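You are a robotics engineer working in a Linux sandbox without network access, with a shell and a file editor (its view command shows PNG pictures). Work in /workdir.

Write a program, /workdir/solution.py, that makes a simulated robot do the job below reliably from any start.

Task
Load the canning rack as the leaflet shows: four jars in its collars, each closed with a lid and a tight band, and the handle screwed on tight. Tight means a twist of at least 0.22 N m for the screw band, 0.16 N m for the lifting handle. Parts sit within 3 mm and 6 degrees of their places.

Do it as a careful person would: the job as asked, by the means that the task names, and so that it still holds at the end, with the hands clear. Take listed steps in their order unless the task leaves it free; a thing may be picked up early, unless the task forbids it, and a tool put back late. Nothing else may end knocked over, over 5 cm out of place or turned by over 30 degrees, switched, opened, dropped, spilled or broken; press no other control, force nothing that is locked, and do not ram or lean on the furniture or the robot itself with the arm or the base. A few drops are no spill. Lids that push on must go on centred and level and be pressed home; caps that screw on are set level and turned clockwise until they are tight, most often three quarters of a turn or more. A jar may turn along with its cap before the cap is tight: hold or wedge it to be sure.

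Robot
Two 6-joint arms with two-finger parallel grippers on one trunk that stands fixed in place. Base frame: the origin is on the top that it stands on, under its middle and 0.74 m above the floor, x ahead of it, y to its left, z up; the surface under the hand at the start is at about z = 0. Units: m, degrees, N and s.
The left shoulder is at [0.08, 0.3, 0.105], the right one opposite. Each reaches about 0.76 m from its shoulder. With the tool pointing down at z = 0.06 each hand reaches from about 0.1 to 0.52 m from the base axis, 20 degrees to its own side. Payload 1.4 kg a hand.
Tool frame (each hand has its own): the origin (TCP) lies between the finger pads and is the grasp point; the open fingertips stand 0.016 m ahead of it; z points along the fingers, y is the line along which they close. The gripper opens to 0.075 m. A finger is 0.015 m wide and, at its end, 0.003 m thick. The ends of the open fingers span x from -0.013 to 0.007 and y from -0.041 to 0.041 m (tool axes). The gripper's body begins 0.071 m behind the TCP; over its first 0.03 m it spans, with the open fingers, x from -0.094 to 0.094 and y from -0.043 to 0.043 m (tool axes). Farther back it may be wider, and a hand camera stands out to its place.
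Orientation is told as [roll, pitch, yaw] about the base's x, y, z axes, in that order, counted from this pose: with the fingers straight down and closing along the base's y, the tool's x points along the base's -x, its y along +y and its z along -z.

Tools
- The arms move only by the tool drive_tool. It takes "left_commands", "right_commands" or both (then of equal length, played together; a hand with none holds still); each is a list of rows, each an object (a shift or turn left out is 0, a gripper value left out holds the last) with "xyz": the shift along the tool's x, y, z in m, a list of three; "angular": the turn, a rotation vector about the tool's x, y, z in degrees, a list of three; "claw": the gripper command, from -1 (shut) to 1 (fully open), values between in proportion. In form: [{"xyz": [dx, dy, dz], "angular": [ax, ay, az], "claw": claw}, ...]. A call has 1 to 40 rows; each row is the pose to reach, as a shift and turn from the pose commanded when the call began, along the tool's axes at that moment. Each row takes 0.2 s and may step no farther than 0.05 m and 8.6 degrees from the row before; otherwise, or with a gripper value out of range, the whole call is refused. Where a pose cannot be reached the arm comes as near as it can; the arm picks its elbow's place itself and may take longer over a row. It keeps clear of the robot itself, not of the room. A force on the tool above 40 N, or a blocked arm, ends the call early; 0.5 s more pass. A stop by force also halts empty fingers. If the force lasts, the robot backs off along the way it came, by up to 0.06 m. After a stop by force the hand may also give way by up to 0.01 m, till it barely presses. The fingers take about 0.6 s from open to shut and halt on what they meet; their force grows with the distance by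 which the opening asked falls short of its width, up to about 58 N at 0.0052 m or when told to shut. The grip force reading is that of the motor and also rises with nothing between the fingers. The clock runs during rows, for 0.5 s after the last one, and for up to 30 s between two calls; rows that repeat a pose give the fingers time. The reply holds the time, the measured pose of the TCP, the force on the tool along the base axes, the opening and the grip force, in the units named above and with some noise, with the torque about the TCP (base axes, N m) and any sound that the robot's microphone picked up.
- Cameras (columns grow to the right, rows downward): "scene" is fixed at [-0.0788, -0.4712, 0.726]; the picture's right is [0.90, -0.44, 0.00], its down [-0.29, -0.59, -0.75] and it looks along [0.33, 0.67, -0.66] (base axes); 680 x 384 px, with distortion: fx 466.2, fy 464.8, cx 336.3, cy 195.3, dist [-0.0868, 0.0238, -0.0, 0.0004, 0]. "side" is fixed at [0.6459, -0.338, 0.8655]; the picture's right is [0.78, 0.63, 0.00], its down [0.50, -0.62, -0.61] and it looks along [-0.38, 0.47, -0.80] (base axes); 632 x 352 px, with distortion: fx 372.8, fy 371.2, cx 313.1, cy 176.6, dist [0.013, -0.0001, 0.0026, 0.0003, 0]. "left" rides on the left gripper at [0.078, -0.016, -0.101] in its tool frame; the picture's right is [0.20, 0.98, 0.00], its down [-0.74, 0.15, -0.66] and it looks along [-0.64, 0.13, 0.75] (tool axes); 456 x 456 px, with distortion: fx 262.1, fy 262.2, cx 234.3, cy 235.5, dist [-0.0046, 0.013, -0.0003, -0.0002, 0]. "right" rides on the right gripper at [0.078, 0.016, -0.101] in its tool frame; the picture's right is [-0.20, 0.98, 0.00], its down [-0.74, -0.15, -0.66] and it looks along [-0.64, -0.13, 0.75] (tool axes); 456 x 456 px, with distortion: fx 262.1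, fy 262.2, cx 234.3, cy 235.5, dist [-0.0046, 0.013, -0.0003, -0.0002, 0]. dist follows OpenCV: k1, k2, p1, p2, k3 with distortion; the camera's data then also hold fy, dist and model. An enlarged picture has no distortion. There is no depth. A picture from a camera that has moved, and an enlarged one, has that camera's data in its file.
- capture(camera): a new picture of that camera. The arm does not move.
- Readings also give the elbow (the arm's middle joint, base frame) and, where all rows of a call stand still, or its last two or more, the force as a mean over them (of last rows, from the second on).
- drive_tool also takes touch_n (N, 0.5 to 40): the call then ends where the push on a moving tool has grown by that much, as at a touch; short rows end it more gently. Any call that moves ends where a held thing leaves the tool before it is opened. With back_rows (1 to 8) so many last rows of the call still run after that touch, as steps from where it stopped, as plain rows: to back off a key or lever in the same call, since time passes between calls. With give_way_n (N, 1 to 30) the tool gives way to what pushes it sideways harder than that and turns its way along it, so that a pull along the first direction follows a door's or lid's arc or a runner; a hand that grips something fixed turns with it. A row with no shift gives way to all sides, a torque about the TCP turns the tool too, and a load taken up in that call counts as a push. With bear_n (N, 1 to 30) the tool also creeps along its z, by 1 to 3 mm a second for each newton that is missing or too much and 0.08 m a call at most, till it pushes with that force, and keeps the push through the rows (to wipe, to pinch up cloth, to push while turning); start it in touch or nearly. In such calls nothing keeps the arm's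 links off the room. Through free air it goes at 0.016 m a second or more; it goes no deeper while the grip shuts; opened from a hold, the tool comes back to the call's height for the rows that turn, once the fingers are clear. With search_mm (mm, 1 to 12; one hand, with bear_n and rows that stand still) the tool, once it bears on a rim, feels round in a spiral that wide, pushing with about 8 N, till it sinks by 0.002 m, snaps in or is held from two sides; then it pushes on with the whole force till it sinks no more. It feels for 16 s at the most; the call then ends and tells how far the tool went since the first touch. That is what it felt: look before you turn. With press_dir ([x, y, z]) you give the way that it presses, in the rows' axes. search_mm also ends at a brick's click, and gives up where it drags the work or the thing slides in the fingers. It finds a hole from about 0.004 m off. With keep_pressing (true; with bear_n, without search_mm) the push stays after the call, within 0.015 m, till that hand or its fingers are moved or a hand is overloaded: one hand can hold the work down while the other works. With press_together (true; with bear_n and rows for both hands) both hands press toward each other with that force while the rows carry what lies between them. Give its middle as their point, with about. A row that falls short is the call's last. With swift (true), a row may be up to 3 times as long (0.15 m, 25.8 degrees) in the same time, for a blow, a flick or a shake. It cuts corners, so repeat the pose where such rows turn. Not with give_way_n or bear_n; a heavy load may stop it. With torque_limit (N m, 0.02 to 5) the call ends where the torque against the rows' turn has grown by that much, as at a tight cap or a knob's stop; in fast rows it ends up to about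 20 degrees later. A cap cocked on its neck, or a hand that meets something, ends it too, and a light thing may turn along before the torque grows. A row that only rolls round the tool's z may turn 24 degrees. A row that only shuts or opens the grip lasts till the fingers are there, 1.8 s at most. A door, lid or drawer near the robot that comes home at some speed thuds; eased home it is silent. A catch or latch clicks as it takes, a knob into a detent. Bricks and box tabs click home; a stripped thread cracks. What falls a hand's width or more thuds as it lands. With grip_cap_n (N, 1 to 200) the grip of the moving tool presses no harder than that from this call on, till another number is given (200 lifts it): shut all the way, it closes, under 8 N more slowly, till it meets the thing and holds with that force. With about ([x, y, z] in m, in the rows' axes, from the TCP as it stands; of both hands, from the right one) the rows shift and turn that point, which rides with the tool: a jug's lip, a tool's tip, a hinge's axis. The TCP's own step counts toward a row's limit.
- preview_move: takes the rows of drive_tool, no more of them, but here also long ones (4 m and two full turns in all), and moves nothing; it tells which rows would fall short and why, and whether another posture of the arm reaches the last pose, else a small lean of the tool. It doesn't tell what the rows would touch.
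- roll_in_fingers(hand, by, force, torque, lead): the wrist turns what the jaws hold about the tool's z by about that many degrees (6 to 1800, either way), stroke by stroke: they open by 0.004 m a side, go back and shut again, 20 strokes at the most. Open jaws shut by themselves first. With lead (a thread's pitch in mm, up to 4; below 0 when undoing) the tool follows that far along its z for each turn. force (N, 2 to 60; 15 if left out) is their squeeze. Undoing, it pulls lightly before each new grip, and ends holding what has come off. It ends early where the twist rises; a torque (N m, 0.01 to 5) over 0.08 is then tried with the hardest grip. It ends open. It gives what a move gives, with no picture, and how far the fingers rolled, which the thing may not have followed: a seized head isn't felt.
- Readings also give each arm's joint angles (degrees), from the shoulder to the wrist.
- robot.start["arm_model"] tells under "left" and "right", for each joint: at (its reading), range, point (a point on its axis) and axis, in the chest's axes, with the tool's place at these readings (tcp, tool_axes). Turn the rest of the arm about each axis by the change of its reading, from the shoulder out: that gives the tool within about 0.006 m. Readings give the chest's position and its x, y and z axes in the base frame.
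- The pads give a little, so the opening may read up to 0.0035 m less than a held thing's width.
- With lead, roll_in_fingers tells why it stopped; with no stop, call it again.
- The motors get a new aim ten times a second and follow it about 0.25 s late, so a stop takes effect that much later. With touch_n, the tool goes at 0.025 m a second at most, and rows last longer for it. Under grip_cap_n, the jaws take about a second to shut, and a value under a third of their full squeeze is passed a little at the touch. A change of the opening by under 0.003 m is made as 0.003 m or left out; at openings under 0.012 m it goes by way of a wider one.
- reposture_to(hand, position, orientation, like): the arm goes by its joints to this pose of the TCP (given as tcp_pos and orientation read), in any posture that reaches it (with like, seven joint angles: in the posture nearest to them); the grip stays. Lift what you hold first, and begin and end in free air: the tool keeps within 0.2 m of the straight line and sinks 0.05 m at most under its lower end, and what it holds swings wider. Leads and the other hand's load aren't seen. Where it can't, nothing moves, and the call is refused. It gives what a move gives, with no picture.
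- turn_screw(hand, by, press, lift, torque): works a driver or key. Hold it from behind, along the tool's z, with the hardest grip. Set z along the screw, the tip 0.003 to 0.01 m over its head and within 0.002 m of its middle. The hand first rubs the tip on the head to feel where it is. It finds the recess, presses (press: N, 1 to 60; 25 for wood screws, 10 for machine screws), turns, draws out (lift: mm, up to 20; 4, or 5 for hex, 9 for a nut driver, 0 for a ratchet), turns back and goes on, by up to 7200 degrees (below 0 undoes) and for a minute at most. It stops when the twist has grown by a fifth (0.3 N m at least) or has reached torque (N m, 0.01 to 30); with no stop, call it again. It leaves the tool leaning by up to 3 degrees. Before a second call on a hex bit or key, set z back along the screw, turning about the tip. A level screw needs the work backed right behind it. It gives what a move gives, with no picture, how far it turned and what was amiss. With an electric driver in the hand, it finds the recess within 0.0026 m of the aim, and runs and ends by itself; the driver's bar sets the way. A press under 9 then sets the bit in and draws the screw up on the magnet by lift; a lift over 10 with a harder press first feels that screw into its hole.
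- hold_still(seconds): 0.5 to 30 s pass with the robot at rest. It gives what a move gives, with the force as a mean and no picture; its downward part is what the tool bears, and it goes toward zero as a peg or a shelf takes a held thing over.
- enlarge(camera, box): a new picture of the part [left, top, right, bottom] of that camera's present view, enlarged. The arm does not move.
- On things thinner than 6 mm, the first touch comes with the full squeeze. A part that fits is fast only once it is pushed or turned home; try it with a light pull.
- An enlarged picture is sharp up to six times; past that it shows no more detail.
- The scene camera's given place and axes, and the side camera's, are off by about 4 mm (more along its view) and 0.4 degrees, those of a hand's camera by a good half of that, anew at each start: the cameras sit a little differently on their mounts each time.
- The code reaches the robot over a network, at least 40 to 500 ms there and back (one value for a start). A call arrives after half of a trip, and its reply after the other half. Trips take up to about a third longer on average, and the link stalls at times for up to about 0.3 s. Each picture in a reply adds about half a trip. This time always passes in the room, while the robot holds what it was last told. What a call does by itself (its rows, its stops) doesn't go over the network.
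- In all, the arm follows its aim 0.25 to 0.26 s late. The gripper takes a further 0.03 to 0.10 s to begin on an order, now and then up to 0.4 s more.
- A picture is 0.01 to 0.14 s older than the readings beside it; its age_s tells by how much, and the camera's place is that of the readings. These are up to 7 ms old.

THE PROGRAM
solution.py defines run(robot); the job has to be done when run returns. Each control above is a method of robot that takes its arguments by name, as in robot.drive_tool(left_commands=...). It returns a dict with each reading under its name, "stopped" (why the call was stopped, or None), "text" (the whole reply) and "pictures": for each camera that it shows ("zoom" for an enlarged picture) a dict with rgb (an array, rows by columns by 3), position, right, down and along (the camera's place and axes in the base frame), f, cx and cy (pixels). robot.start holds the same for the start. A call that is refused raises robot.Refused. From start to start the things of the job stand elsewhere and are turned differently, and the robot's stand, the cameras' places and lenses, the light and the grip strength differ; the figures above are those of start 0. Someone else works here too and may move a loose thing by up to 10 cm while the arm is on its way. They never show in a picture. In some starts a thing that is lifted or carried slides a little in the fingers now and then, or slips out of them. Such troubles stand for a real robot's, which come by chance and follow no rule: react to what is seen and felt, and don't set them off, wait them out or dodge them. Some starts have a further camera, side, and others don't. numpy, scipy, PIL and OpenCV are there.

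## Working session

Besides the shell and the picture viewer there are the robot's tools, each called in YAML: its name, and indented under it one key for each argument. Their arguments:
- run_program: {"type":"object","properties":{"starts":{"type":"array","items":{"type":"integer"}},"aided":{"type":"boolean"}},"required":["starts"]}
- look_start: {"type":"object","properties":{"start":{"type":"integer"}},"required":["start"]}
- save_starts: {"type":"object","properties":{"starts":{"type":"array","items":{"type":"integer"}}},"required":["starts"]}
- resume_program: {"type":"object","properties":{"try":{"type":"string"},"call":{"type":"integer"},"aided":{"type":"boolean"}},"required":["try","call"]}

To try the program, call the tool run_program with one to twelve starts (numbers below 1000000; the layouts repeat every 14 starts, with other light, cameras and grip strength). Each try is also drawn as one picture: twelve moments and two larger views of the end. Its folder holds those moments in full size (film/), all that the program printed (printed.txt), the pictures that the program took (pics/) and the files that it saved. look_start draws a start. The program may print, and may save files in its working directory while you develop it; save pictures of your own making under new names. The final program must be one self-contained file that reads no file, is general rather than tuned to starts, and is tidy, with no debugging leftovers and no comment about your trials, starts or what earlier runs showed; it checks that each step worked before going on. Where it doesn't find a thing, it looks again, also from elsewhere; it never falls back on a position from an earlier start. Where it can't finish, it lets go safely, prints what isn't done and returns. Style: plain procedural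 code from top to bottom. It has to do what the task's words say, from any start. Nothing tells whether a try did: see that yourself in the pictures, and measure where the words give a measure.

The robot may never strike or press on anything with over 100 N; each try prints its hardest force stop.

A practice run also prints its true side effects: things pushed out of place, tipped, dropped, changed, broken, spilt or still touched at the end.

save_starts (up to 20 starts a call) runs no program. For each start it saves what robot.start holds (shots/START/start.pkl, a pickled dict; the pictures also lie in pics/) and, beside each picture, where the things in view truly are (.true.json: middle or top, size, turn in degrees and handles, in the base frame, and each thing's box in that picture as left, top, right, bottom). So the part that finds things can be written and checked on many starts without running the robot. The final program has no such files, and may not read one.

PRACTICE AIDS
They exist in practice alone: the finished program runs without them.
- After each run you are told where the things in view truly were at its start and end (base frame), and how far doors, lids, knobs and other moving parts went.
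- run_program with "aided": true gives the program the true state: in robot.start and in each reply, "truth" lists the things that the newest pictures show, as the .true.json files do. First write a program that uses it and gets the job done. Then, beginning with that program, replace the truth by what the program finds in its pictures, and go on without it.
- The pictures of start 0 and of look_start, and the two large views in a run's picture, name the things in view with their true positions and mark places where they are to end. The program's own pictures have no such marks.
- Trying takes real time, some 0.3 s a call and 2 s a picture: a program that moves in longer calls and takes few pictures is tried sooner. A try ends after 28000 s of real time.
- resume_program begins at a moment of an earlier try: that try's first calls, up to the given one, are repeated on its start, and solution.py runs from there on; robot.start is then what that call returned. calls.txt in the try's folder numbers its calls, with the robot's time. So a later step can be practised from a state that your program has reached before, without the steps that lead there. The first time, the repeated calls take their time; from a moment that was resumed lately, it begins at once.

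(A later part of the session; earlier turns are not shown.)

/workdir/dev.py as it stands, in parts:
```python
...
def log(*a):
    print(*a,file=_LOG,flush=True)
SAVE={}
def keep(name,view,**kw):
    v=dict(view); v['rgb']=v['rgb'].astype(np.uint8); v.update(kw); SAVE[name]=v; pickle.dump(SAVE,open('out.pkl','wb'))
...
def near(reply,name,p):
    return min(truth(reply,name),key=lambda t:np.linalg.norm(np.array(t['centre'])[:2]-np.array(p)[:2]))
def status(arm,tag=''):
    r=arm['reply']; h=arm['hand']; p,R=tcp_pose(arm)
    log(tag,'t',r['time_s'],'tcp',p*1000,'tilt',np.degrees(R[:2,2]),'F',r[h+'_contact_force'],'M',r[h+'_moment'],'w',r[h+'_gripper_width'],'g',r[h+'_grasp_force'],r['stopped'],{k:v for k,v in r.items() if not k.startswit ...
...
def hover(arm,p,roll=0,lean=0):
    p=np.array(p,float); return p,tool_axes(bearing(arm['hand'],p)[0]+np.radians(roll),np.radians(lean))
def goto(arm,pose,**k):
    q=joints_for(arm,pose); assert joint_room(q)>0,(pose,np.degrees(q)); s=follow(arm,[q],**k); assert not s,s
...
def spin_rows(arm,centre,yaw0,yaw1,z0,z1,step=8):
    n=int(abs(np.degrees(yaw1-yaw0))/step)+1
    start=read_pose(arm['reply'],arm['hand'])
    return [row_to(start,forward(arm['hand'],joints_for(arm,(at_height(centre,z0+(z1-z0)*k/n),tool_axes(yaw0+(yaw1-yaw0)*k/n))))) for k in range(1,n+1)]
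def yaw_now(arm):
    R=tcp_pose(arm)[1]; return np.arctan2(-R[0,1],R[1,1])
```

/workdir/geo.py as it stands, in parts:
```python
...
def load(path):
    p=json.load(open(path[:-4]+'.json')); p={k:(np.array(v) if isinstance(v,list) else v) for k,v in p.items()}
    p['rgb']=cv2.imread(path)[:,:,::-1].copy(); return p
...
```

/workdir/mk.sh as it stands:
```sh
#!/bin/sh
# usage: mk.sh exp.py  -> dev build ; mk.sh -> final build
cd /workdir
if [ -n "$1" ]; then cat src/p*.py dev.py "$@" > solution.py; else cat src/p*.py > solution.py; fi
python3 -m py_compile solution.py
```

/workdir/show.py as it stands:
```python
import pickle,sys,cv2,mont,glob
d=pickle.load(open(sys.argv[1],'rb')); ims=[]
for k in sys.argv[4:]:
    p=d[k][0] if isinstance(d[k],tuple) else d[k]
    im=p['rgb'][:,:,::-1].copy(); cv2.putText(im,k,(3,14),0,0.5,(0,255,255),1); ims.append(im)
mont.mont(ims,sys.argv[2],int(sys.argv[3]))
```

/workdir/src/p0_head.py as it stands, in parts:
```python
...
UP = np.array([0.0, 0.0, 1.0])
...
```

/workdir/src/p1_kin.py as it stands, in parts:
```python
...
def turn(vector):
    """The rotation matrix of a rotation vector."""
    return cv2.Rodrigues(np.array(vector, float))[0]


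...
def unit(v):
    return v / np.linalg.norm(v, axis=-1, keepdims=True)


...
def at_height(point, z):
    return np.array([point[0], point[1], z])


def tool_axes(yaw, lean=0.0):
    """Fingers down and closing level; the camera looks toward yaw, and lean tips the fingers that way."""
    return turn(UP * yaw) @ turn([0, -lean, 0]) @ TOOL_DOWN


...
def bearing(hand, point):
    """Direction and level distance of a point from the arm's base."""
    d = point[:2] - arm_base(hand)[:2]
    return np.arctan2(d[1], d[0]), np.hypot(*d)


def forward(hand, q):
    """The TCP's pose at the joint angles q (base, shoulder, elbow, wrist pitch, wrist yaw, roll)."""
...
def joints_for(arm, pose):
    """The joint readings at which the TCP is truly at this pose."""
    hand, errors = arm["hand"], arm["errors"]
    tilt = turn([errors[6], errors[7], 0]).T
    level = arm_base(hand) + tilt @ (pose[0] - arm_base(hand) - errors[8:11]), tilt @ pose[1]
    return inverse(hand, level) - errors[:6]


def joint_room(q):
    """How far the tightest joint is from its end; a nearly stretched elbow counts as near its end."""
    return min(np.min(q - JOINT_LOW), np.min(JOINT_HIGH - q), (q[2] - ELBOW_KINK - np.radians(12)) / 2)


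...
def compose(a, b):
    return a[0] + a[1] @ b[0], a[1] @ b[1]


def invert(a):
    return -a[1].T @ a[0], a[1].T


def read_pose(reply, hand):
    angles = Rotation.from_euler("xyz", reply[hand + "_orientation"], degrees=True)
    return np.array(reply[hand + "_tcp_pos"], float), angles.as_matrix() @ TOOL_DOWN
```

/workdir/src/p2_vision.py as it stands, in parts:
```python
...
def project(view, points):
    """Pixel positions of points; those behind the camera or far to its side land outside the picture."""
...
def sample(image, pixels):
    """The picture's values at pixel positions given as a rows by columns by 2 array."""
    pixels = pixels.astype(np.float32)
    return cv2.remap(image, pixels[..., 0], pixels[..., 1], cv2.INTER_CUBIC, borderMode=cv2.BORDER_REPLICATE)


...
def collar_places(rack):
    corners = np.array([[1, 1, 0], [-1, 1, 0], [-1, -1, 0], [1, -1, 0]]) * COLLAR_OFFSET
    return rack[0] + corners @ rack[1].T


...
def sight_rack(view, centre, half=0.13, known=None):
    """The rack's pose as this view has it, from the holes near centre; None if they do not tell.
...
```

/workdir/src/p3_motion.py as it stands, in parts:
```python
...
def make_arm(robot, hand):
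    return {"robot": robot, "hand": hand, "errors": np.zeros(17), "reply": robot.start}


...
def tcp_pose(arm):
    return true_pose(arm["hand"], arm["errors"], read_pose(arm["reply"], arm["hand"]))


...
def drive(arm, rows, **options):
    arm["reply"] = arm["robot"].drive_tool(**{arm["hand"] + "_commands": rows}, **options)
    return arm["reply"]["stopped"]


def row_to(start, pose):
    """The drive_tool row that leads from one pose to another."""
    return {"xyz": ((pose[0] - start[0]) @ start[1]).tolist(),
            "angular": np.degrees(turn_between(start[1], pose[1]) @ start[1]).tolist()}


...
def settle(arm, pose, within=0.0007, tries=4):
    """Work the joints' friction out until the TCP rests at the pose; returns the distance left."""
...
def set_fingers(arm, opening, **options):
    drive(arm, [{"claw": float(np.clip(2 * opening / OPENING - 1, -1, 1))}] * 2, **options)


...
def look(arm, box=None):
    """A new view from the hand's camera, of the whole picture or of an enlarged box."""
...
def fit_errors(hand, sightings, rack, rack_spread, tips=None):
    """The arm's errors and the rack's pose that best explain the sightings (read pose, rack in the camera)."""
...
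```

```bash
cd /workdir && python3 show.py runs/010_start3/out.pkl tmp/a.png 2 scene side; ls runs/010_start3/film
```

```text
00_137s.png
01_155s.png
02_174s.png
03_194s.png
04_200s.png
05_214s.png
06_216s.png
07_220s.png
08_224s.png
09_228s.png
10_231s.png
11_232s.png
```

View /workdir/tmp/a.png

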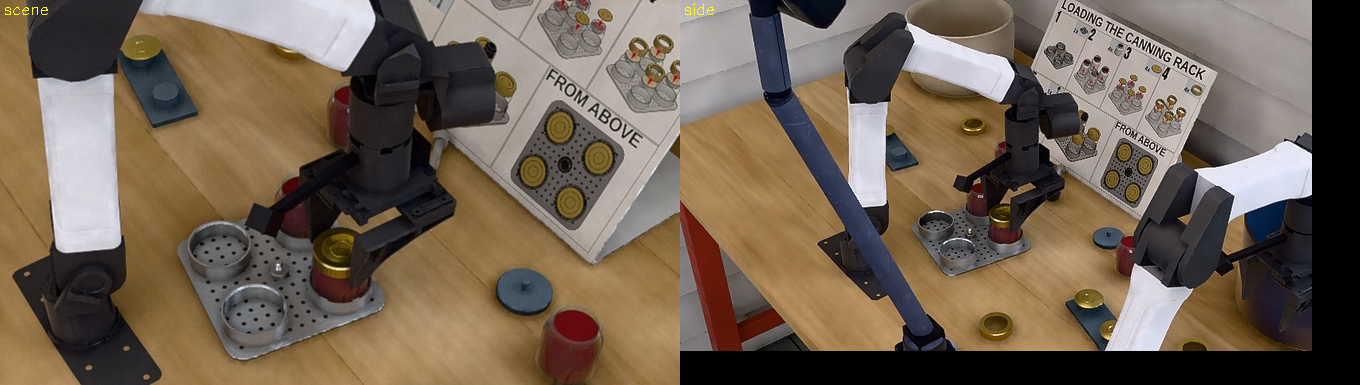

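```bash
cd /workdir && cat > exp.py <<'EOF'
def run(robot):
    L=make_arm(robot,'left'); R=make_arm(robot,'right'); L['errors'],rack=pickle.load(open('/workdir/runs/007_start3/cal.pkl','rb'))
    goto(L,(np.array([0.33,0.25,0.15]),tool_axes(np.radians(-20),np.radians(20))))
    goto(L,(np.array([0.33,0.10,0.15]),tool_axes(np.radians(-90),np.radians(52))))
    for k,(yaw,w) in enumerate(((0,0.075),(90,0.075),(-70,0.075),(0,0.0),(90,0.0))):
        p=np.array([0.31,-0.19,0.09])
        goto(R,(p,tool_axes(np.radians(yaw))),claw=2*w/0.075-1); drive(L,[{}]); R['reply']=L['reply']
        v=look(L); u=project(v,p+UP*0.12); keep(f'h{k}',look(L,[u[0]-110,u[1]-110,u[0]+110,u[1]+110]),tool=tcp_pose(R))
EOF
./mk.sh exp.py
```

```text
(no output)
```

run_program:
  starts: [3]
  aided: true

```text
start 3: the program ran to its end; ended at 28 s after 22 calls; force stops 0; side effects: none; picture: runs/011_start3/film.png
truly, at the start (base frame, m): canning rack middle [0.252, 0.244, 0.012], turned -99.0 degrees; currant jelly jar middle [0.379, 0.49, 0.032], turned 96.0 degrees; sealing lid middle [0.298, 0.616, 0.026], turned -100.0 degrees; currant jelly jar middle [0.433, 0.371, 0.032], turned 42.0 degrees; sealing lid middle [0.284, 0.534, 0.026], turned -100.0 degrees; currant jelly jar middle [0.251, 0.07, 0.032], turned -21.0 degrees; sealing lid middle [0.289, -0.037, 0.026], turned -102.0 degrees; currant jelly jar middle [0.416, -0.001, 0.032], turned 117.0 degrees; sealing lid middle [0.272, -0.119, 0.026], turned -102.0 degrees; lifting handle middle [0.471, 0.271, 0.012], turned 113.0 degrees; screw band middle [0.47, 0.543, 0.007], turned -98.0 degrees; screw band middle [0.266, 0.442, 0.007], turned -2.0 degrees; screw band middle [0.145, 0.022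, 0.007], turned -173.0 degrees; screw band middle [0.35, -0.217, 0.007], turned -132.0 degrees; lid stand middle [0.291, 0.575, 0.012], turned -100.0 degrees; enamel canning pot middle [0.585, -0.25, 0.083], turned -90.0 degrees
truly, at the end (base frame, m): canning rack middle [0.252, 0.244, 0.012], turned -99.0 degrees; currant jelly jar middle [0.379, 0.49, 0.032], turned 96.0 degrees; sealing lid middle [0.298, 0.616, 0.026], turned -100.0 degrees; currant jelly jar middle [0.433, 0.371, 0.032], turned 42.0 degrees; sealing lid middle [0.284, 0.534, 0.026], turned -100.0 degrees; currant jelly jar middle [0.251, 0.07, 0.032], turned -21.0 degrees; sealing lid middle [0.289, -0.037, 0.026], turned -102.0 degrees; currant jelly jar middle [0.416, -0.001, 0.032], turned 117.0 degrees; sealing lid middle [0.272, -0.119, 0.026], turned -102.0 degrees; lifting handle middle [0.471, 0.271, 0.012], turned 113.0 degrees; screw band middle [0.47, 0.543, 0.007], turned -98.0 degrees; screw band middle [0.266, 0.442, 0.007], turned -2.0 degrees; screw band middle [0.145, 0.022, 0.007], turned -173.0 degrees; screw band middle [0.35, -0.217, 0.007], turned -132.0 degrees; lid stand middle [0.28, -0.078, 0.012], turned -102.0 degrees; handle stand middle [0.44, 0.085, 0.011], turned -90.0 degrees
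```

```bash
cd /workdir && cat > lib.py <<'EOF'
import glob,pickle,json,sys
for f in sorted(glob.glob('/workdir/src/p*.py')): exec(open(f).read())
np.set_printoptions(suppress=True,linewidth=200,precision=3)
def bgr(v,s=1):
    im=np.ascontiguousarray(np.clip(v['rgb'],0,255).astype(np.uint8)[...,::-1])
    return cv2.resize(im,None,fx=s,fy=s,interpolation=cv2.INTER_CUBIC) if s!=1 else im
def draw(im,v,pts,col=(0,255,0),s=1,closed=False,t=1):
    u=(project(v,np.asarray(pts,float))+0.5)*s-0.5
    cv2.polylines(im,[np.round(u*16).astype(np.int32)],closed,col,t,cv2.LINE_AA,4)
def tile(ims,cols):
    h=max(i.shape[0] for i in ims); w=max(i.shape[1] for i in ims); rows=(len(ims)+cols-1)//cols
    out=np.zeros((rows*h,cols*w,3),np.uint8)
    for k,i in enumerate(ims): out[k//cols*h:k//cols*h+i.shape[0],k%cols*w:k%cols*w+i.shape[1]]=i
    return out
def label(im,s,p=(3,14),col=(0,255,255)): cv2.putText(im,s,p,0,0.45,col,1,cv2.LINE_AA); return im
EOF
cat > t12.py <<'EOF'
from lib import *
D=pickle.load(open('runs/011_start3/out.pkl','rb'))
ims=[]
for k,ax in ((0,0),(1,1),(3,0),(4,1)):
    v=D[f'h{k}']; v['rgb']=v['rgb'].astype(np.float32); p,R=v['tool']
    a=np.arange(-0.15,0.15,0.0005); z=np.arange(-0.27,0.04,0.0005)
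    G=p+a[None,:,None]*R[:,ax]+z[:,None,None]*R[:,2]
    im=sample(v['rgb'],project(v,G)); im=np.clip(255*(np.maximum(im,0)/255)**0.6,0,255).astype(np.uint8)[...,::-1].copy()
    for x in np.arange(-0.14,0.15,0.02):
        c=int((x+0.15)/0.0005); cv2.line(im,(c,0),(c,im.shape[0]),(0,200,0) if abs(x)>1e-6 else (0,0,255),1); label(im,'%d'%round(x*1000),(c-12,12))
    for x in np.arange(-0.26,0.04,0.02):
        c=int((x+0.27)/0.0005); cv2.line(im,(0,c),(im.shape[1],c),(0,200,0) if abs(x)>1e-6 else (0,0,255),1); label(im,'%d'%round(x*1000),(0,c))
    ims.append(im); print((v['pose'][0]-p)@R)
cv2.imwrite('tmp/a.png',tile(ims,2))
EOF
python3 t12.py
```

```text
[-0.003  0.419 -0.058]
[-0.417 -0.004 -0.065]
[-0.002  0.419 -0.061]
[-0.417 -0.004 -0.06 ]
```

View /workdir/tmp/a.png

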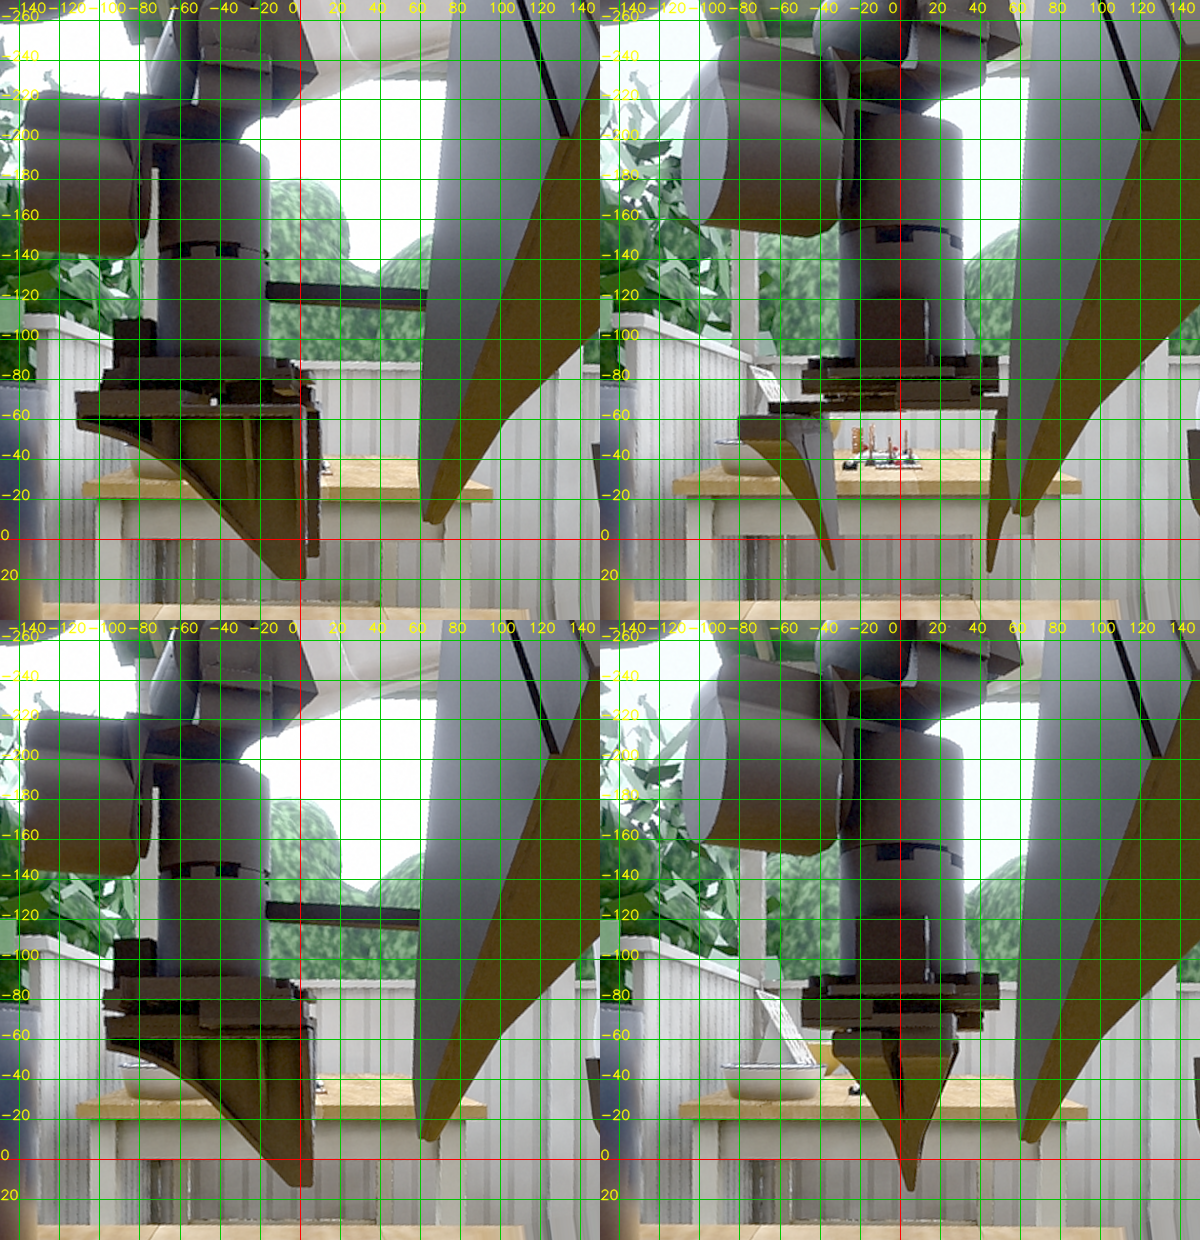

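```bash
cd /workdir
cat >> dev.py <<'EOF'
def rel(robot,col):
    r=robot.capture(camera='scene'); b=near(r,'screw band',col); j=near(r,'currant jelly jar',col); k=near(r,'canning rack',col)
    log('      rel',(b['yaw']-j['yaw']+180)%360-180,'band',b['centre'],b['yaw'],b['tilt'],'jar',j['centre'],j['yaw'],j['tilt'],'rack',k['centre'],k['yaw'],k['tilt'])
EOF
cat > exp.py <<'EOF'
def run(robot):
    L=make_arm(robot,'left'); L['errors'],rack=pickle.load(open('/workdir/runs/007_start3/cal.pkl','rb'))
    drive(L,[{}])
    cols=sorted(collar_places(rack),key=lambda c:-bearing('left',c)[1]); col=cols[0]
    inward=unit(rack[0]-col); ya=np.arctan2(inward[1],inward[0])-np.pi/2+np.radians(30)
    yb=bearing('left',col)[0]-np.radians(100)
    set_fingers(L,0.066); status(L,'open'); rel(robot,col)
    z=0.0725
    drive(L,spin_rows(L,col,yb,ya,z+0.002,z+0.002)); settle(L,(at_height(col,z),tool_axes(ya))); status(L,'back')
    set_fingers(L,0,grip_cap_n=200); status(L,'grip')
    start=read_pose(L['reply'],'left')
    def pose(tilt,spin,down):
        T=turn(np.cross(UP,inward)*np.radians(tilt)); piv=at_height(col,0.014)
        return forward('left',joints_for(L,(piv+T@(at_height(col,z)-piv)-UP*down,T@tool_axes(ya-np.radians(spin)))))
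    last=(0,0,0)
    for goal in ((0,0,0.001),(0,8,0.001),(5,8,0.001),(5,16,0.001),(8,16,0.001),(8,24,0.001),(11,24,0.001),(11,32,0.001),(11,40,0.001),(14,40,0.001),(14,48,0.001),(14,56,0.001),(0,56,0)):
        rows=[row_to(start,pose(*(np.array(last)+(np.array(goal)-last)*f))) for f in (0.25,0.5,0.75,1,1,1)]
        drive(L,rows); start=pose(*goal); last=goal; status(L,str(goal)); rel(robot,col)
        if L['reply']['stopped']: break
    set_fingers(L,0.066); status(L,'open'); rel(robot,col)
EOF
./mk.sh exp.py
```

```text
(no output)
```

resume_program:
  try: "009_start3"
  call: 183
  aided: true

```text
start 3: the program crashed; ended at 201 s after 4 calls; force stops 0; side effects: none; picture: runs/012_start3/film.png
truly, at the start (base frame, m): canning rack middle [0.252, 0.244, 0.012], turned -99.0 degrees; currant jelly jar middle [0.379, 0.49, 0.032], turned 96.0 degrees; sealing lid middle [0.298, 0.616, 0.026], turned -100.0 degrees; currant jelly jar middle [0.433, 0.371, 0.032], turned 42.0 degrees; sealing lid middle [0.284, 0.534, 0.026], turned -100.0 degrees; currant jelly jar middle [0.251, 0.07, 0.032], turned -21.0 degrees; sealing lid middle [0.289, -0.037, 0.026], turned -102.0 degrees; currant jelly jar middle [0.416, -0.001, 0.032], turned 117.0 degrees; sealing lid middle [0.272, -0.119, 0.026], turned -102.0 degrees; lifting handle middle [0.471, 0.271, 0.012], turned 113.0 degrees; screw band middle [0.47, 0.543, 0.007], turned -98.0 degrees; screw band middle [0.266, 0.442, 0.007], turned -2.0 degrees; screw band middle [0.145, 0.022, 0.007], turned -173.0 degrees; screw band middle [0.35, -0.217, 0.007], turned -132.0 degrees; lid stand middle [0.291, 0.575, 0.012], turned -100.0 degrees; enamel canning pot middle [0.585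, -0.25, 0.083], turned -90.0 degrees
truly, at the end (base frame, m): canning rack middle [0.252, 0.244, 0.012], turned -99.0 degrees; currant jelly jar middle [0.305, 0.282, 0.036], turned 61.0 degrees; sealing lid middle [0.298, 0.616, 0.026], turned -100.0 degrees; sealing lid middle [0.29, 0.191, 0.067], turned 43.0 degrees; currant jelly jar middle [0.29, 0.192, 0.036], turned -140.0 degrees; sealing lid middle [0.289, -0.037, 0.026], turned -102.0 degrees; currant jelly jar middle [0.416, -0.001, 0.032], turned 117.0 degrees; sealing lid middle [0.272, -0.119, 0.026], turned -102.0 degrees; lifting handle middle [0.471, 0.271, 0.012], turned 113.0 degrees; screw band middle [0.47, 0.543, 0.007], turned -98.0 degrees; screw band middle [0.29, 0.192, 0.064], turned 159.0 degrees; screw band middle [0.145, 0.022, 0.007], turned -173.0 degrees; screw band middle [0.35, -0.217, 0.007], turned -132.0 degrees; handle stand middle [0.44, 0.085, 0.011], turned -90.0 degrees; enamel canning pot middle [0.585, -0.25, 0.083], turned -90.0 degrees; lid stand middle [0.28, -0.078, 0.012], turned -102.0 degrees
Traceback (most recent call last):
  File "solution.py", line 510, in run
    drive(L,spin_rows(L,col,yb,ya,z+0.002,z+0.002)); settle(L,(at_height(col,z),tool_axes(ya))); status(L,'back')
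    ~~~~~^^^^^^^^^^^^^^^^^^^^^^^^^^^^^^^^^^^^^^^^^^
  File "solution.py", line 347, in drive
    arm["reply"] = arm["robot"].drive_tool(**{arm["hand"] + "_commands": rows}, **options)
                   ~~~~~~~~~~~~~~~~~~~~~~~^^^^^^^^^^^^^^^^^^^^^^^^^^^^^^^^^^^^^^^^^^^^^^^^
Refused: row 1 steps farther than a row can; nothing moved
```

```bash
cd /workdir && cut -c1-330 runs/012_start3/log.txt | head -70; cat runs/012_start3/printed.txt | tail -5
```

```text
open t 200.2 tcp [292.65 191.65  65.93] tilt [-0.2   0.15] F [-1.5, -0.8, 1.1] M [0.07, -0.02, 0.03] w 0.0664 g 0.1 None {}
      rel -61.0 band [0.29, 0.192, 0.064] 159.0 0 jar [0.29, 0.192, 0.036] -140.0 0 rack [0.252, 0.244, 0.012] -99.0 0
           ~~~~~~~~~~~~^^
Refused: row 1 steps farther than a row can; nothing moved
```

```bash
cd /workdir && sed -i "s/yb=bearing('left',col)\[0\]-np.radians(100)/yb=yaw_now(L)/; s/z+0.002,z+0.002))/z+0.002,z+0.002,6))/" exp.py && ./mk.sh exp.py
```

```text
(no output)
```

resume_program:
  try: "009_start3"
  call: 183
  aided: true

```text
start 3: the program ran to its end; ended at 238 s after 34 calls; force stops 0; side effects: none; picture: runs/013_start3/film.png
truly, at the start (base frame, m): canning rack middle [0.252, 0.244, 0.012], turned -99.0 degrees; currant jelly jar middle [0.379, 0.49, 0.032], turned 96.0 degrees; sealing lid middle [0.298, 0.616, 0.026], turned -100.0 degrees; currant jelly jar middle [0.433, 0.371, 0.032], turned 42.0 degrees; sealing lid middle [0.284, 0.534, 0.026], turned -100.0 degrees; currant jelly jar middle [0.251, 0.07, 0.032], turned -21.0 degrees; sealing lid middle [0.289, -0.037, 0.026], turned -102.0 degrees; currant jelly jar middle [0.416, -0.001, 0.032], turned 117.0 degrees; sealing lid middle [0.272, -0.119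, 0.026], turned -102.0 degrees; lifting handle middle [0.471, 0.271, 0.012], turned 113.0 degrees; screw band middle [0.47, 0.543, 0.007], turned -98.0 degrees; screw band middle [0.266, 0.442, 0.007], turned -2.0 degrees; screw band middle [0.145, 0.022, 0.007], turned -173.0 degrees; screw band middle [0.35, -0.217, 0.007], turned -132.0 degrees; lid stand middle [0.291, 0.575, 0.012], turned -100.0 degrees; enamel canning pot middle [0.585, -0.25, 0.083], turned -90.0 degrees
truly, at the end (base frame, m): canning rack middle [0.252, 0.244, 0.012], turned -99.0 degrees; currant jelly jar middle [0.305, 0.281, 0.036], turned 61.0 degrees; sealing lid middle [0.298, 0.616, 0.026], turned -100.0 degrees; currant jelly jar middle [0.433, 0.371, 0.032], turned 42.0 degrees; sealing lid middle [0.29, 0.19, 0.067], turned -12.0 degrees; currant jelly jar middle [0.29, 0.191, 0.036], turned 164.0 degrees; sealing lid middle [0.289, -0.037, 0.026], turned -102.0 degrees; currant jelly jar middle [0.416, -0.001, 0.032], turned 117.0 degrees; sealing lid middle [0.272, -0.119, 0.026], turned -102.0 degrees; lifting handle middle [0.471, 0.271, 0.012], turned 113.0 degrees; screw band middle [0.47, 0.543, 0.007], turned -98.0 degrees; screw band middle [0.29, 0.191, 0.064], turned 102.0 degrees; screw band middle [0.145, 0.022, 0.007], turned -173.0 degrees; screw band middle [0.35, -0.217, 0.007], turned -132.0 degrees; handle stand middle [0.44, 0.085, 0.011], turned -90.0 degrees; enamel canning pot middle [0.585, -0.25, 0.083], turned -90.0 degrees
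```

```bash
cd /workdir && cut -c1-330 runs/013_start3/log.txt | head -70; cat runs/013_start3/printed.txt | tail -5
```

```text
open t 200.2 tcp [292.65 191.65  65.93] tilt [-0.2   0.15] F [-1.5, -0.8, 1.1] M [0.07, -0.02, 0.03] w 0.0664 g 0.1 None {}
      rel -61.0 band [0.29, 0.192, 0.064] 159.0 0 jar [0.29, 0.192, 0.036] -140.0 0 rack [0.252, 0.244, 0.012] -99.0 0
back t 208.5 tcp [290.07 191.19  72.63] tilt [ 0.12 -0.15] F [0.5, -1.5, 0.8] M [0.0, -0.01, -0.01] w 0.0664 g 0.1 None {}
grip t 210.3 tcp [289.58 191.41  72.63] tilt [ 0.21 -0.21] F [1.5, -0.5, 0.1] M [0.04, 0.02, -0.03] w 0.0529 g 54.4 None {}
(0, 0, 0.001) t 212.2 tcp [289.77 191.    72.39] tilt [-0.18 -0.11] F [-0.5, 0.3, 2.8] M [0.04, -0.13, 0.01] w 0.0529 g 53.8 None {}
      rel -61.0 band [0.29, 0.192, 0.064] 159.0 0 jar [0.29, 0.192, 0.036] -140.0 0 rack [0.252, 0.244, 0.012] -99.0 0
(0, 8, 0.001) t 214.2 tcp [289.89 190.89  72.74] tilt [-0.4 -0.3] F [-2.0, 0.8, 0.3] M [0.03, -0.03, 0.04] w 0.0529 g 54.0 None {}
      rel -61.0 band [0.29, 0.192, 0.065] 152.0 0 jar [0.29, 0.192, 0.036] -147.0 0 rack [0.252, 0.244, 0.012] -99.0 0
(5, 8, 0.001) t 216.3 tcp [286.98 194.7   73.96] tilt [ 2.35 -4.04] F [1.6, -1.9, 4.6] M [0.16, 0.04, 0.01] w 0.0529 g 53.8 None {}
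      rel -61.0 band [0.288, 0.195, 0.066] 151.0 5 jar [0.289, 0.193, 0.038] -148.0 5 rack [0.252, 0.244, 0.012] -99.0 0
(5, 16, 0.001) t 218.3 tcp [285.98 193.9   73.82] tilt [ 2.19 -4.71] F [-1.0, 0.7, 4.6] M [0.17, 0.01, 0.06] w 0.0529 g 53.8 None {}
      rel -61.0 band [0.287, 0.195, 0.066] 144.0 5 jar [0.288, 0.192, 0.038] -155.0 5 rack [0.252, 0.244, 0.012] -99.0 0
(8, 16, 0.001) t 220.4 tcp [284.22 195.65  74.32] tilt [ 4.09 -6.79] F [1.6, 0.1, 9.2] M [0.27, 0.07, 0.07] w 0.0529 g 54.4 None {}
      rel -61.0 band [0.285, 0.196, 0.067] 144.0 7 jar [0.287, 0.193, 0.039] -155.0 7 rack [0.252, 0.244, 0.012] -99.0 0
(8, 24, 0.001) t 222.4 tcp [284.07 196.07  74.42] tilt [ 3.76 -7.2 ] F [0.6, 1.1, 8.9] M [0.14, 0.1, 0.05] w 0.0529 g 53.7 None {}
      rel -61.0 band [0.286, 0.196, 0.067] 136.0 8 jar [0.288, 0.193, 0.039] -163.0 8 rack [0.252, 0.244, 0.012] -99.0 0
(11, 24, 0.001) t 224.5 tcp [282.29 198.56  74.81] tilt [ 5.82 -9.76] F [1.0, 0.2, 14.4] M [0.35, 0.11, 0.03] w 0.0529 g 54.2 None {}
      rel -61.0 band [0.284, 0.198, 0.068] 136.0 11 jar [0.287, 0.194, 0.04] -163.0 11 rack [0.252, 0.244, 0.012] -99.0 0
(11, 32, 0.001) t 226.6 tcp [281.09 198.12  74.46] tilt [ 5.72 -9.78] F [1.4, 3.1, 14.8] M [0.34, 0.08, 0.13] w 0.0529 g 54.3 None {}
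      rel -62.0 band [0.283, 0.198, 0.068] 129.0 11 jar [0.286, 0.194, 0.04] -169.0 11 rack [0.252, 0.244, 0.012] -99.0 0
(11, 40, 0.001) t 228.6 tcp [280.93 198.59  74.64] tilt [ 5.77 -9.88] F [1.2, 2.0, 15.0] M [0.28, 0.15, 0.09] w 0.0529 g 53.8 None {}
      rel -62.0 band [0.283, 0.198, 0.068] 121.0 11 jar [0.287, 0.194, 0.04] -177.0 11 rack [0.252, 0.244, 0.012] -99.0 0
(14, 40, 0.001) t 230.7 tcp [279.54 200.46  74.82] tilt [  7.41 -11.98] F [0.7, 1.5, 15.6] M [0.29, 0.14, 0.07] w 0.0529 g 53.5 None {}
      rel -62.0 band [0.282, 0.2, 0.068] 121.0 14 jar [0.286, 0.195, 0.041] -177.0 14 rack [0.252, 0.244, 0.012] -99.0 0
(14, 48, 0.001) t 232.7 tcp [279.32 200.07  74.51] tilt [  7.44 -11.91] F [-1.0, 3.3, 18.9] M [0.38, 0.16, 0.21] w 0.0529 g 54.3 None {}
      rel -63.0 band [0.282, 0.199, 0.068] 114.0 14 jar [0.286, 0.194, 0.041] 177.0 14 rack [0.252, 0.244, 0.012] -99.0 0
(14, 56, 0.001) t 234.7 tcp [279.52 200.51  74.8 ] tilt [  7.3  -11.77] F [-0.4, 1.0, 13.1] M [0.3, 0.15, 0.2] w 0.0529 g 53.6 None {}
      rel -64.0 band [0.282, 0.199, 0.068] 105.0 14 jar [0.286, 0.194, 0.041] 169.0 14 rack [0.252, 0.244, 0.012] -99.0 0
(0, 56, 0) t 236.8 tcp [288.49 189.95  72.89] tilt [-0.67 -0.27] F [-2.6, 1.2, -2.4] M [-0.04, 0.03, -0.01] w 0.0529 g 54.2 None {}
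      rel -63.0 band [0.289, 0.19, 0.065] 103.0 2 jar [0.29, 0.191, 0.037] 166.0 2 rack [0.252, 0.244, 0.012] -99.0 0
open t 238.2 tcp [289.69 190.56  73.42] tilt [-0.49 -0.15] F [-1.2, 1.2, 0.8] M [-0.02, 0.03, 0.01] w 0.0659 g 0.0 None {}
      rel -62.0 band [0.29, 0.191, 0.064] 102.0 0 jar [0.29, 0.191, 0.036] 164.0 0 rack [0.252, 0.244, 0.012] -99.0 0
```

```bash
cd /workdir && grep -n "" runs/013_start3/calls.txt | sed -n '183,192p'; cat > exp.py <<'EOF'
def run(robot):
    L=make_arm(robot,'left'); L['errors'],rack=pickle.load(open('/workdir/runs/007_start3/cal.pkl','rb'))
    drive(L,[{}])
    cols=sorted(collar_places(rack),key=lambda c:-bearing('left',c)[1]); col=cols[0]
    inward=unit(rack[0]-col); ya=np.arctan2(inward[1],inward[0])-np.pi/2+np.radians(30)
    yb=yaw_now(L)
    set_fingers(L,0.066); status(L,'open'); rel(robot,col)
    z=0.0725
    drive(L,spin_rows(L,col,yb,ya,z+0.002,z+0.002,6)); settle(L,(at_height(col,z),tool_axes(ya))); status(L,'back')
    set_fingers(L,0,grip_cap_n=200); status(L,'grip')
    start=read_pose(L['reply'],'left')
    def pose(tilt,spin,down):
        t=np.radians(tilt); T=turn(np.cross(UP,inward)*t)
        foot=col+inward*(0.028*np.cos(t)-0.028-0.0015*min(1,tilt/8))+UP*(0.004+0.028*np.sin(t))
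        return forward('left',joints_for(L,(foot+T@(UP*(z-0.004))-UP*down,T@tool_axes(ya-np.radians(spin)))))
    last=(0,0,0); d=0.003
    for goal in ((14,0,d),(14,8,d),(16,8,d),(16,16,d),(18,16,d),(18,24,d),(20,24,d),(20,32,d),(22,32,d),(22,40,d),(24,40,d),(24,48,d),(0,48,0)):
        rows=[row_to(start,pose(*(np.array(last)+(np.array(goal)-last)*f))) for f in (0.25,0.5,0.75,1,1,1)]
        drive(L,rows); start=pose(*goal); last=goal; status(L,str(goal)); rel(robot,col)
        if L['reply']['stopped']: break
    set_fingers(L,0.066); status(L,'open'); rel(robot,col)
EOF
./mk.sh exp.py
```

```text
183:183 198.0 s capture
184:184 199.0 s drive_tool
185:185 200.2 s drive_tool
186:186 200.3 s capture
187:187 207.5 s drive_tool
188:188 208.5 s drive_tool
189:189 210.3 s drive_tool
190:190 212.2 s drive_tool
191:191 212.3 s capture
192:192 214.2 s drive_tool
```

resume_program:
  try: "009_start3"
  call: 183
  aided: true

```text
start 3: the program ran to its end; ended at 240 s after 36 calls; force stops 0; side effects: none; picture: runs/014_start3/film.png
truly, at the start (base frame, m): canning rack middle [0.252, 0.244, 0.012], turned -99.0 degrees; currant jelly jar middle [0.379, 0.49, 0.032], turned 96.0 degrees; sealing lid middle [0.298, 0.616, 0.026], turned -100.0 degrees; currant jelly jar middle [0.433, 0.371, 0.032], turned 42.0 degrees; sealing lid middle [0.284, 0.534, 0.026], turned -100.0 degrees; currant jelly jar middle [0.251, 0.07, 0.032], turned -21.0 degrees; sealing lid middle [0.289, -0.037, 0.026], turned -102.0 degrees; currant jelly jar middle [0.416, -0.001, 0.032], turned 117.0 degrees; sealing lid middle [0.272, -0.119, 0.026], turned -102.0 degrees; lifting handle middle [0.471, 0.271, 0.012], turned 113.0 degrees; screw band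 middle [0.47, 0.543, 0.007], turned -98.0 degrees; screw band middle [0.266, 0.442, 0.007], turned -2.0 degrees; screw band middle [0.145, 0.022, 0.007], turned -173.0 degrees; screw band middle [0.35, -0.217, 0.007], turned -132.0 degrees; lid stand middle [0.291, 0.575, 0.012], turned -100.0 degrees; enamel canning pot middle [0.585, -0.25, 0.083], turned -90.0 degrees
truly, at the end (base frame, m): canning rack middle [0.252, 0.244, 0.012], turned -99.0 degrees; currant jelly jar middle [0.305, 0.282, 0.036], turned 61.0 degrees; sealing lid middle [0.298, 0.616, 0.026], turned -100.0 degrees; currant jelly jar middle [0.433, 0.371, 0.032], turned 42.0 degrees; sealing lid middle [0.29, 0.19, 0.067], turned -4.0 degrees; currant jelly jar middle [0.29, 0.19, 0.036], turned 172.0 degrees; sealing lid middle [0.289, -0.037, 0.026], turned -102.0 degrees; currant jelly jar middle [0.416, -0.001, 0.032], turned 117.0 degrees; sealing lid middle [0.272, -0.119, 0.026], turned -102.0 degrees; lifting handle middle [0.471, 0.271, 0.012], turned 113.0 degrees; screw band middle [0.47, 0.543, 0.007], turned -98.0 degrees; screw band middle [0.29, 0.19, 0.064], turned 111.0 degrees; screw band middle [0.145, 0.022, 0.007], turned -173.0 degrees; screw band middle [0.35, -0.217, 0.007], turned -132.0 degrees; handle stand middle [0.44, 0.085, 0.011], turned -90.0 degrees; enamel canning pot middle [0.585, -0.25, 0.083], turned -90.0 degrees
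```

```bash
cd /workdir && cut -c1-330 runs/014_start3/log.txt | head -70; cat runs/014_start3/printed.txt | tail -5
```

```text
open t 200.2 tcp [292.65 191.65  65.93] tilt [-0.2   0.15] F [-1.6, -0.8, 1.1] M [0.07, -0.02, 0.03] w 0.0664 g 0.1 None {}
      rel -61.0 band [0.29, 0.192, 0.064] 159.0 0 jar [0.29, 0.192, 0.036] -140.0 0 rack [0.252, 0.244, 0.012] -99.0 0
back t 210.6 tcp [289.87 191.71  72.09] tilt [-0.23  0.02] F [0.5, -0.3, 0.3] M [0.0, 0.02, -0.01] w 0.0664 g 0.0 None {}
grip t 211.9 tcp [289.96 191.82  72.18] tilt [-0.28 -0.06] F [-0.2, -0.8, 0.4] M [0.04, 0.04, -0.01] w 0.0529 g 53.7 None {}
(14, 0, 0.003) t 213.8 tcp [281.73 202.31  76.09] tilt [  8.21 -11.26] F [1.1, -1.1, 2.5] M [0.03, 0.07, 0.03] w 0.0529 g 53.6 None {}
      rel -60.0 band [0.282, 0.201, 0.069] 160.0 14 jar [0.287, 0.195, 0.041] -140.0 14 rack [0.252, 0.244, 0.012] -99.0 0
(14, 8, 0.003) t 215.8 tcp [281.09 201.8   75.89] tilt [  8.11 -11.72] F [0.8, -0.1, 5.8] M [0.17, 0.11, 0.07] w 0.0529 g 53.9 None {}
      rel -61.0 band [0.282, 0.201, 0.069] 153.0 15 jar [0.286, 0.195, 0.041] -146.0 15 rack [0.252, 0.244, 0.012] -99.0 0
(16, 8, 0.003) t 217.8 tcp [280.8  203.33  76.4 ] tilt [  9.01 -13.09] F [1.2, -1.1, 2.1] M [0.16, 0.11, 0.09] w 0.0529 g 53.8 None {}
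      rel -61.0 band [0.282, 0.202, 0.069] 152.0 16 jar [0.286, 0.196, 0.042] -147.0 16 rack [0.252, 0.244, 0.012] -99.0 0
(16, 16, 0.003) t 219.9 tcp [280.22 203.2   76.16] tilt [  9.07 -13.3 ] F [-1.9, -0.7, -1.0] M [-0.02, 0.0, 0.04] w 0.0529 g 54.4 None {}
      rel -61.0 band [0.281, 0.202, 0.069] 144.0 16 jar [0.286, 0.196, 0.042] -155.0 16 rack [0.252, 0.244, 0.012] -99.0 0
(18, 16, 0.003) t 221.9 tcp [278.95 205.06  76.  ] tilt [ 10.39 -14.63] F [1.0, -0.1, 4.6] M [0.11, 0.12, 0.04] w 0.0529 g 53.9 None {}
      rel -61.0 band [0.28, 0.203, 0.069] 144.0 18 jar [0.286, 0.196, 0.042] -155.0 18 rack [0.252, 0.244, 0.012] -99.0 0
(18, 24, 0.003) t 224.0 tcp [279.03 204.68  76.05] tilt [ 10.18 -15.1 ] F [-2.0, 1.0, 2.5] M [0.03, -0.01, 0.04] w 0.0529 g 53.6 None {}
      rel -62.0 band [0.281, 0.204, 0.069] 136.0 19 jar [0.286, 0.196, 0.042] -162.0 19 rack [0.252, 0.244, 0.012] -99.0 0
(20, 24, 0.003) t 226.0 tcp [278.15 206.64  76.08] tilt [ 11.46 -16.53] F [0.8, 0.5, 2.8] M [0.05, 0.05, 0.0] w 0.0529 g 53.7 None {}
      rel -62.0 band [0.28, 0.205, 0.069] 136.0 21 jar [0.286, 0.197, 0.043] -162.0 21 rack [0.252, 0.244, 0.012] -99.0 0
(20, 32, 0.003) t 228.1 tcp [277.37 205.57  75.79] tilt [ 11.5  -16.39] F [-2.1, 1.2, 4.1] M [0.09, 0.02, 0.0] w 0.0529 g 53.9 None {}
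      rel -63.0 band [0.279, 0.204, 0.069] 128.0 21 jar [0.285, 0.196, 0.043] -169.0 21 rack [0.252, 0.244, 0.012] -99.0 0
(22, 32, 0.003) t 230.1 tcp [276.77 208.04  76.1 ] tilt [ 12.63 -17.73] F [1.8, -1.6, 2.8] M [0.07, 0.07, 0.03] w 0.0529 g 53.7 None {}
      rel -64.0 band [0.279, 0.206, 0.069] 127.0 22 jar [0.285, 0.197, 0.043] -169.0 22 rack [0.252, 0.244, 0.012] -99.0 0
(22, 40, 0.003) t 232.2 tcp [276.63 208.03  75.88] tilt [ 12.42 -17.92] F [-0.9, 0.4, 0.2] M [-0.04, 0.04, 0.01] w 0.0529 g 54.0 None {}
      rel -64.0 band [0.279, 0.206, 0.069] 119.0 23 jar [0.285, 0.197, 0.043] -177.0 23 rack [0.252, 0.244, 0.012] -99.0 0
(24, 40, 0.003) t 234.2 tcp [276.26 209.78  75.74] tilt [ 13.75 -19.03] F [-0.4, -1.3, 1.1] M [0.03, -0.03, -0.02] w 0.0529 g 54.0 None {}
      rel -65.0 band [0.278, 0.207, 0.069] 118.0 24 jar [0.285, 0.198, 0.043] -177.0 24 rack [0.252, 0.244, 0.012] -99.0 0
(24, 48, 0.003) t 236.3 tcp [275.25 208.91  76.22] tilt [ 13.7  -19.05] F [-1.8, 1.5, 1.3] M [-0.07, 0.03, 0.07] w 0.0529 g 54.3 None {}
      rel -66.0 band [0.278, 0.207, 0.07] 111.0 24 jar [0.285, 0.198, 0.044] 177.0 24 rack [0.252, 0.244, 0.012] -99.0 0
(0, 48, 0) t 238.3 tcp [289.53 190.09  72.87] tilt [ 0.12 -0.11] F [2.0, -0.3, -0.7] M [-0.01, 0.08, -0.02] w 0.0529 g 53.5 None {}
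      rel -61.0 band [0.29, 0.19, 0.065] 111.0 1 jar [0.29, 0.19, 0.036] 172.0 1 rack [0.252, 0.244, 0.012] -99.0 0
open t 239.8 tcp [290.13 190.58  72.9 ] tilt [0.36 0.16] F [-1.4, 1.6, 0.3] M [0.01, 0.02, -0.01] w 0.0659 g 0.1 None {}
      rel -61.0 band [0.29, 0.19, 0.064] 111.0 0 jar [0.29, 0.19, 0.036] 172.0 0 rack [0.252, 0.244, 0.012] -99.0 0
```

```bash
cd /workdir
cat > exp.py <<'EOF'
def run(robot):
    L=make_arm(robot,'left'); R=make_arm(robot,'right'); L['errors'],rack=pickle.load(open('/workdir/runs/007_start3/cal.pkl','rb'))
    goto(L,hover(L,[0.25,0.55,0.14],0,10))
    R['reply']=L['reply']; S=[]
    for roll,lean,z,back,side in ((0,25,0.13,0.09,0),(-70,25,0.13,0.09,0.03),(0,45,0.17,0.12,0),(70,25,0.13,0.09,-0.03),(0,35,0.2,0.14,0.0),(0,15,0.11,0.12,0.0)):
        b=bearing('right',rack[0])[0]; d=np.array([np.cos(b),np.sin(b),0])
        p=at_height(rack[0],z)-d*back+side*np.cross(UP,d); A=tool_axes(b,np.radians(lean))@turn(UP*np.radians(roll))
        goto(R,(p,A)); drive(R,[{}]); v=look(R); keep(f'c{len(SAVE)}',v); x=sight_rack(v,rack[0])
        log(x and x['holes'])
        if not x: continue
        pose=x['pose']; pose=(pose[0],max([pose[1]@turn(UP*k*np.pi/2) for k in range(4)],key=lambda m:m[:,0]@rack[1][:,0]))
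        S.append((read_pose(R['reply'],'right'),compose(invert(v['pose']),pose)))
    R['errors'],rk,e=fit_errors('right',S,rack,np.array([0.0002,0.0002,0.002]))
    log('errors',np.degrees(R['errors'][:8]),R['errors'][8:14]*1000,np.degrees(R['errors'][14:]),rk[0]*1000,e)
    pickle.dump(R['errors'],open('calr.pkl','wb'))
    for y in (0.03,):
      for roll in (0,90,-90):
        for h,s in ((L,-1),(R,1)):
            A=tool_axes(s*np.pi/2,np.pi/2)@turn(UP*np.radians(roll)); q=joints_for(h,(np.array([0.3,-s*0.02,0.2]),A)); log(h['hand'],roll,np.degrees(q),joint_room(q))
EOF
./mk.sh exp.py
```

```text
(no output)
```

run_program:
  starts: [3]
  aided: true

```text
start 3: the program ran to its end; ended at 26 s after 19 calls; force stops 0; side effects: none; picture: runs/015_start3/film.png
truly, at the start (base frame, m): canning rack middle [0.252, 0.244, 0.012], turned -99.0 degrees; currant jelly jar middle [0.379, 0.49, 0.032], turned 96.0 degrees; sealing lid middle [0.298, 0.616, 0.026], turned -100.0 degrees; currant jelly jar middle [0.433, 0.371, 0.032], turned 42.0 degrees; sealing lid middle [0.284, 0.534, 0.026], turned -100.0 degrees; currant jelly jar middle [0.251, 0.07, 0.032], turned -21.0 degrees; sealing lid middle [0.289, -0.037, 0.026], turned -102.0 degrees; currant jelly jar middle [0.416, -0.001, 0.032], turned 117.0 degrees; sealing lid middle [0.272, -0.119, 0.026], turned -102.0 degrees; lifting handle middle [0.471, 0.271, 0.012], turned 113.0 degrees; screw band middle [0.47, 0.543, 0.007], turned -98.0 degrees; screw band middle [0.266, 0.442, 0.007], turned -2.0 degrees; screw band middle [0.145, 0.022, 0.007], turned -173.0 degrees; screw band middle [0.35, -0.217, 0.007], turned -132.0 degrees; lid stand middle [0.291, 0.575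, 0.012], turned -100.0 degrees; enamel canning pot middle [0.585, -0.25, 0.083], turned -90.0 degrees
truly, at the end (base frame, m): canning rack middle [0.252, 0.244, 0.012], turned -99.0 degrees; currant jelly jar middle [0.379, 0.49, 0.032], turned 96.0 degrees; sealing lid middle [0.298, 0.616, 0.026], turned -100.0 degrees; currant jelly jar middle [0.433, 0.371, 0.032], turned 42.0 degrees; sealing lid middle [0.284, 0.534, 0.026], turned -100.0 degrees; currant jelly jar middle [0.251, 0.07, 0.032], turned -21.0 degrees; sealing lid middle [0.289, -0.037, 0.026], turned -102.0 degrees; currant jelly jar middle [0.416, -0.001, 0.032], turned 117.0 degrees; sealing lid middle [0.272, -0.119, 0.026], turned -102.0 degrees; lifting handle middle [0.471, 0.271, 0.012], turned 113.0 degrees; screw band middle [0.47, 0.543, 0.007], turned -98.0 degrees; screw band middle [0.266, 0.442, 0.007], turned -2.0 degrees; screw band middle [0.145, 0.022, 0.007], turned -173.0 degrees; screw band middle [0.35, -0.217, 0.007], turned -132.0 degrees; lid stand middle [0.291, 0.575, 0.012], turned -100.0 degrees; lid stand middle [0.28, -0.078, 0.012], turned -102.0 degrees
```

```bash
cd /workdir && cut -c1-330 runs/015_start3/log.txt | head -70; cat runs/015_start3/printed.txt | tail -5; head -1 runs/007_start3/log.txt; python3 show.py runs/015_start3/out.pkl tmp/a.png 3 c0 c1 c2 c3 c4 c5
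```

```text
72
78
54
82
65
57
errors [-0.78  1.01  0.77 -0.23 -1.81  4.77 -0.15 -1.02] [-0.25 -5.1  -0.81  0.29 -0.21  0.15] [-0.14 -0.18  0.05] [252.1  244.02   0.  ] 0.8051259979008996
left 0 [-24.85  -9.86 142.25 -41.38  66.42   3.14] 0.3765644974689857
right 0 [ 26.59 -10.   141.8  -43.69 -62.38  -3.43] 0.44707522540608724
left 90 [-29.53 -12.33 156.12 -52.74  61.75  93.18] 0.32949329405512184
right 90 [ 23.14   5.99 138.85 -56.78 -65.83  86.62] 0.38693888110199715
left -90 [-21.42   6.1  139.38 -54.52  69.85 -86.91] 0.3167337543915587
right -90 [ 31.43 -12.16 155.55 -55.23 -57.54 -93.49] 0.3394980418757676
errors [-0.15 -0.55  0.19 -0.92 -1.42 -3.49  0.12 -0.11] [-2.96  0.18 -1.78 -2.48 -0.1  -0.02] [-0.01 -0.29 -0.04] [252.1  243.99   0.  ] 0.41712109444406165
```

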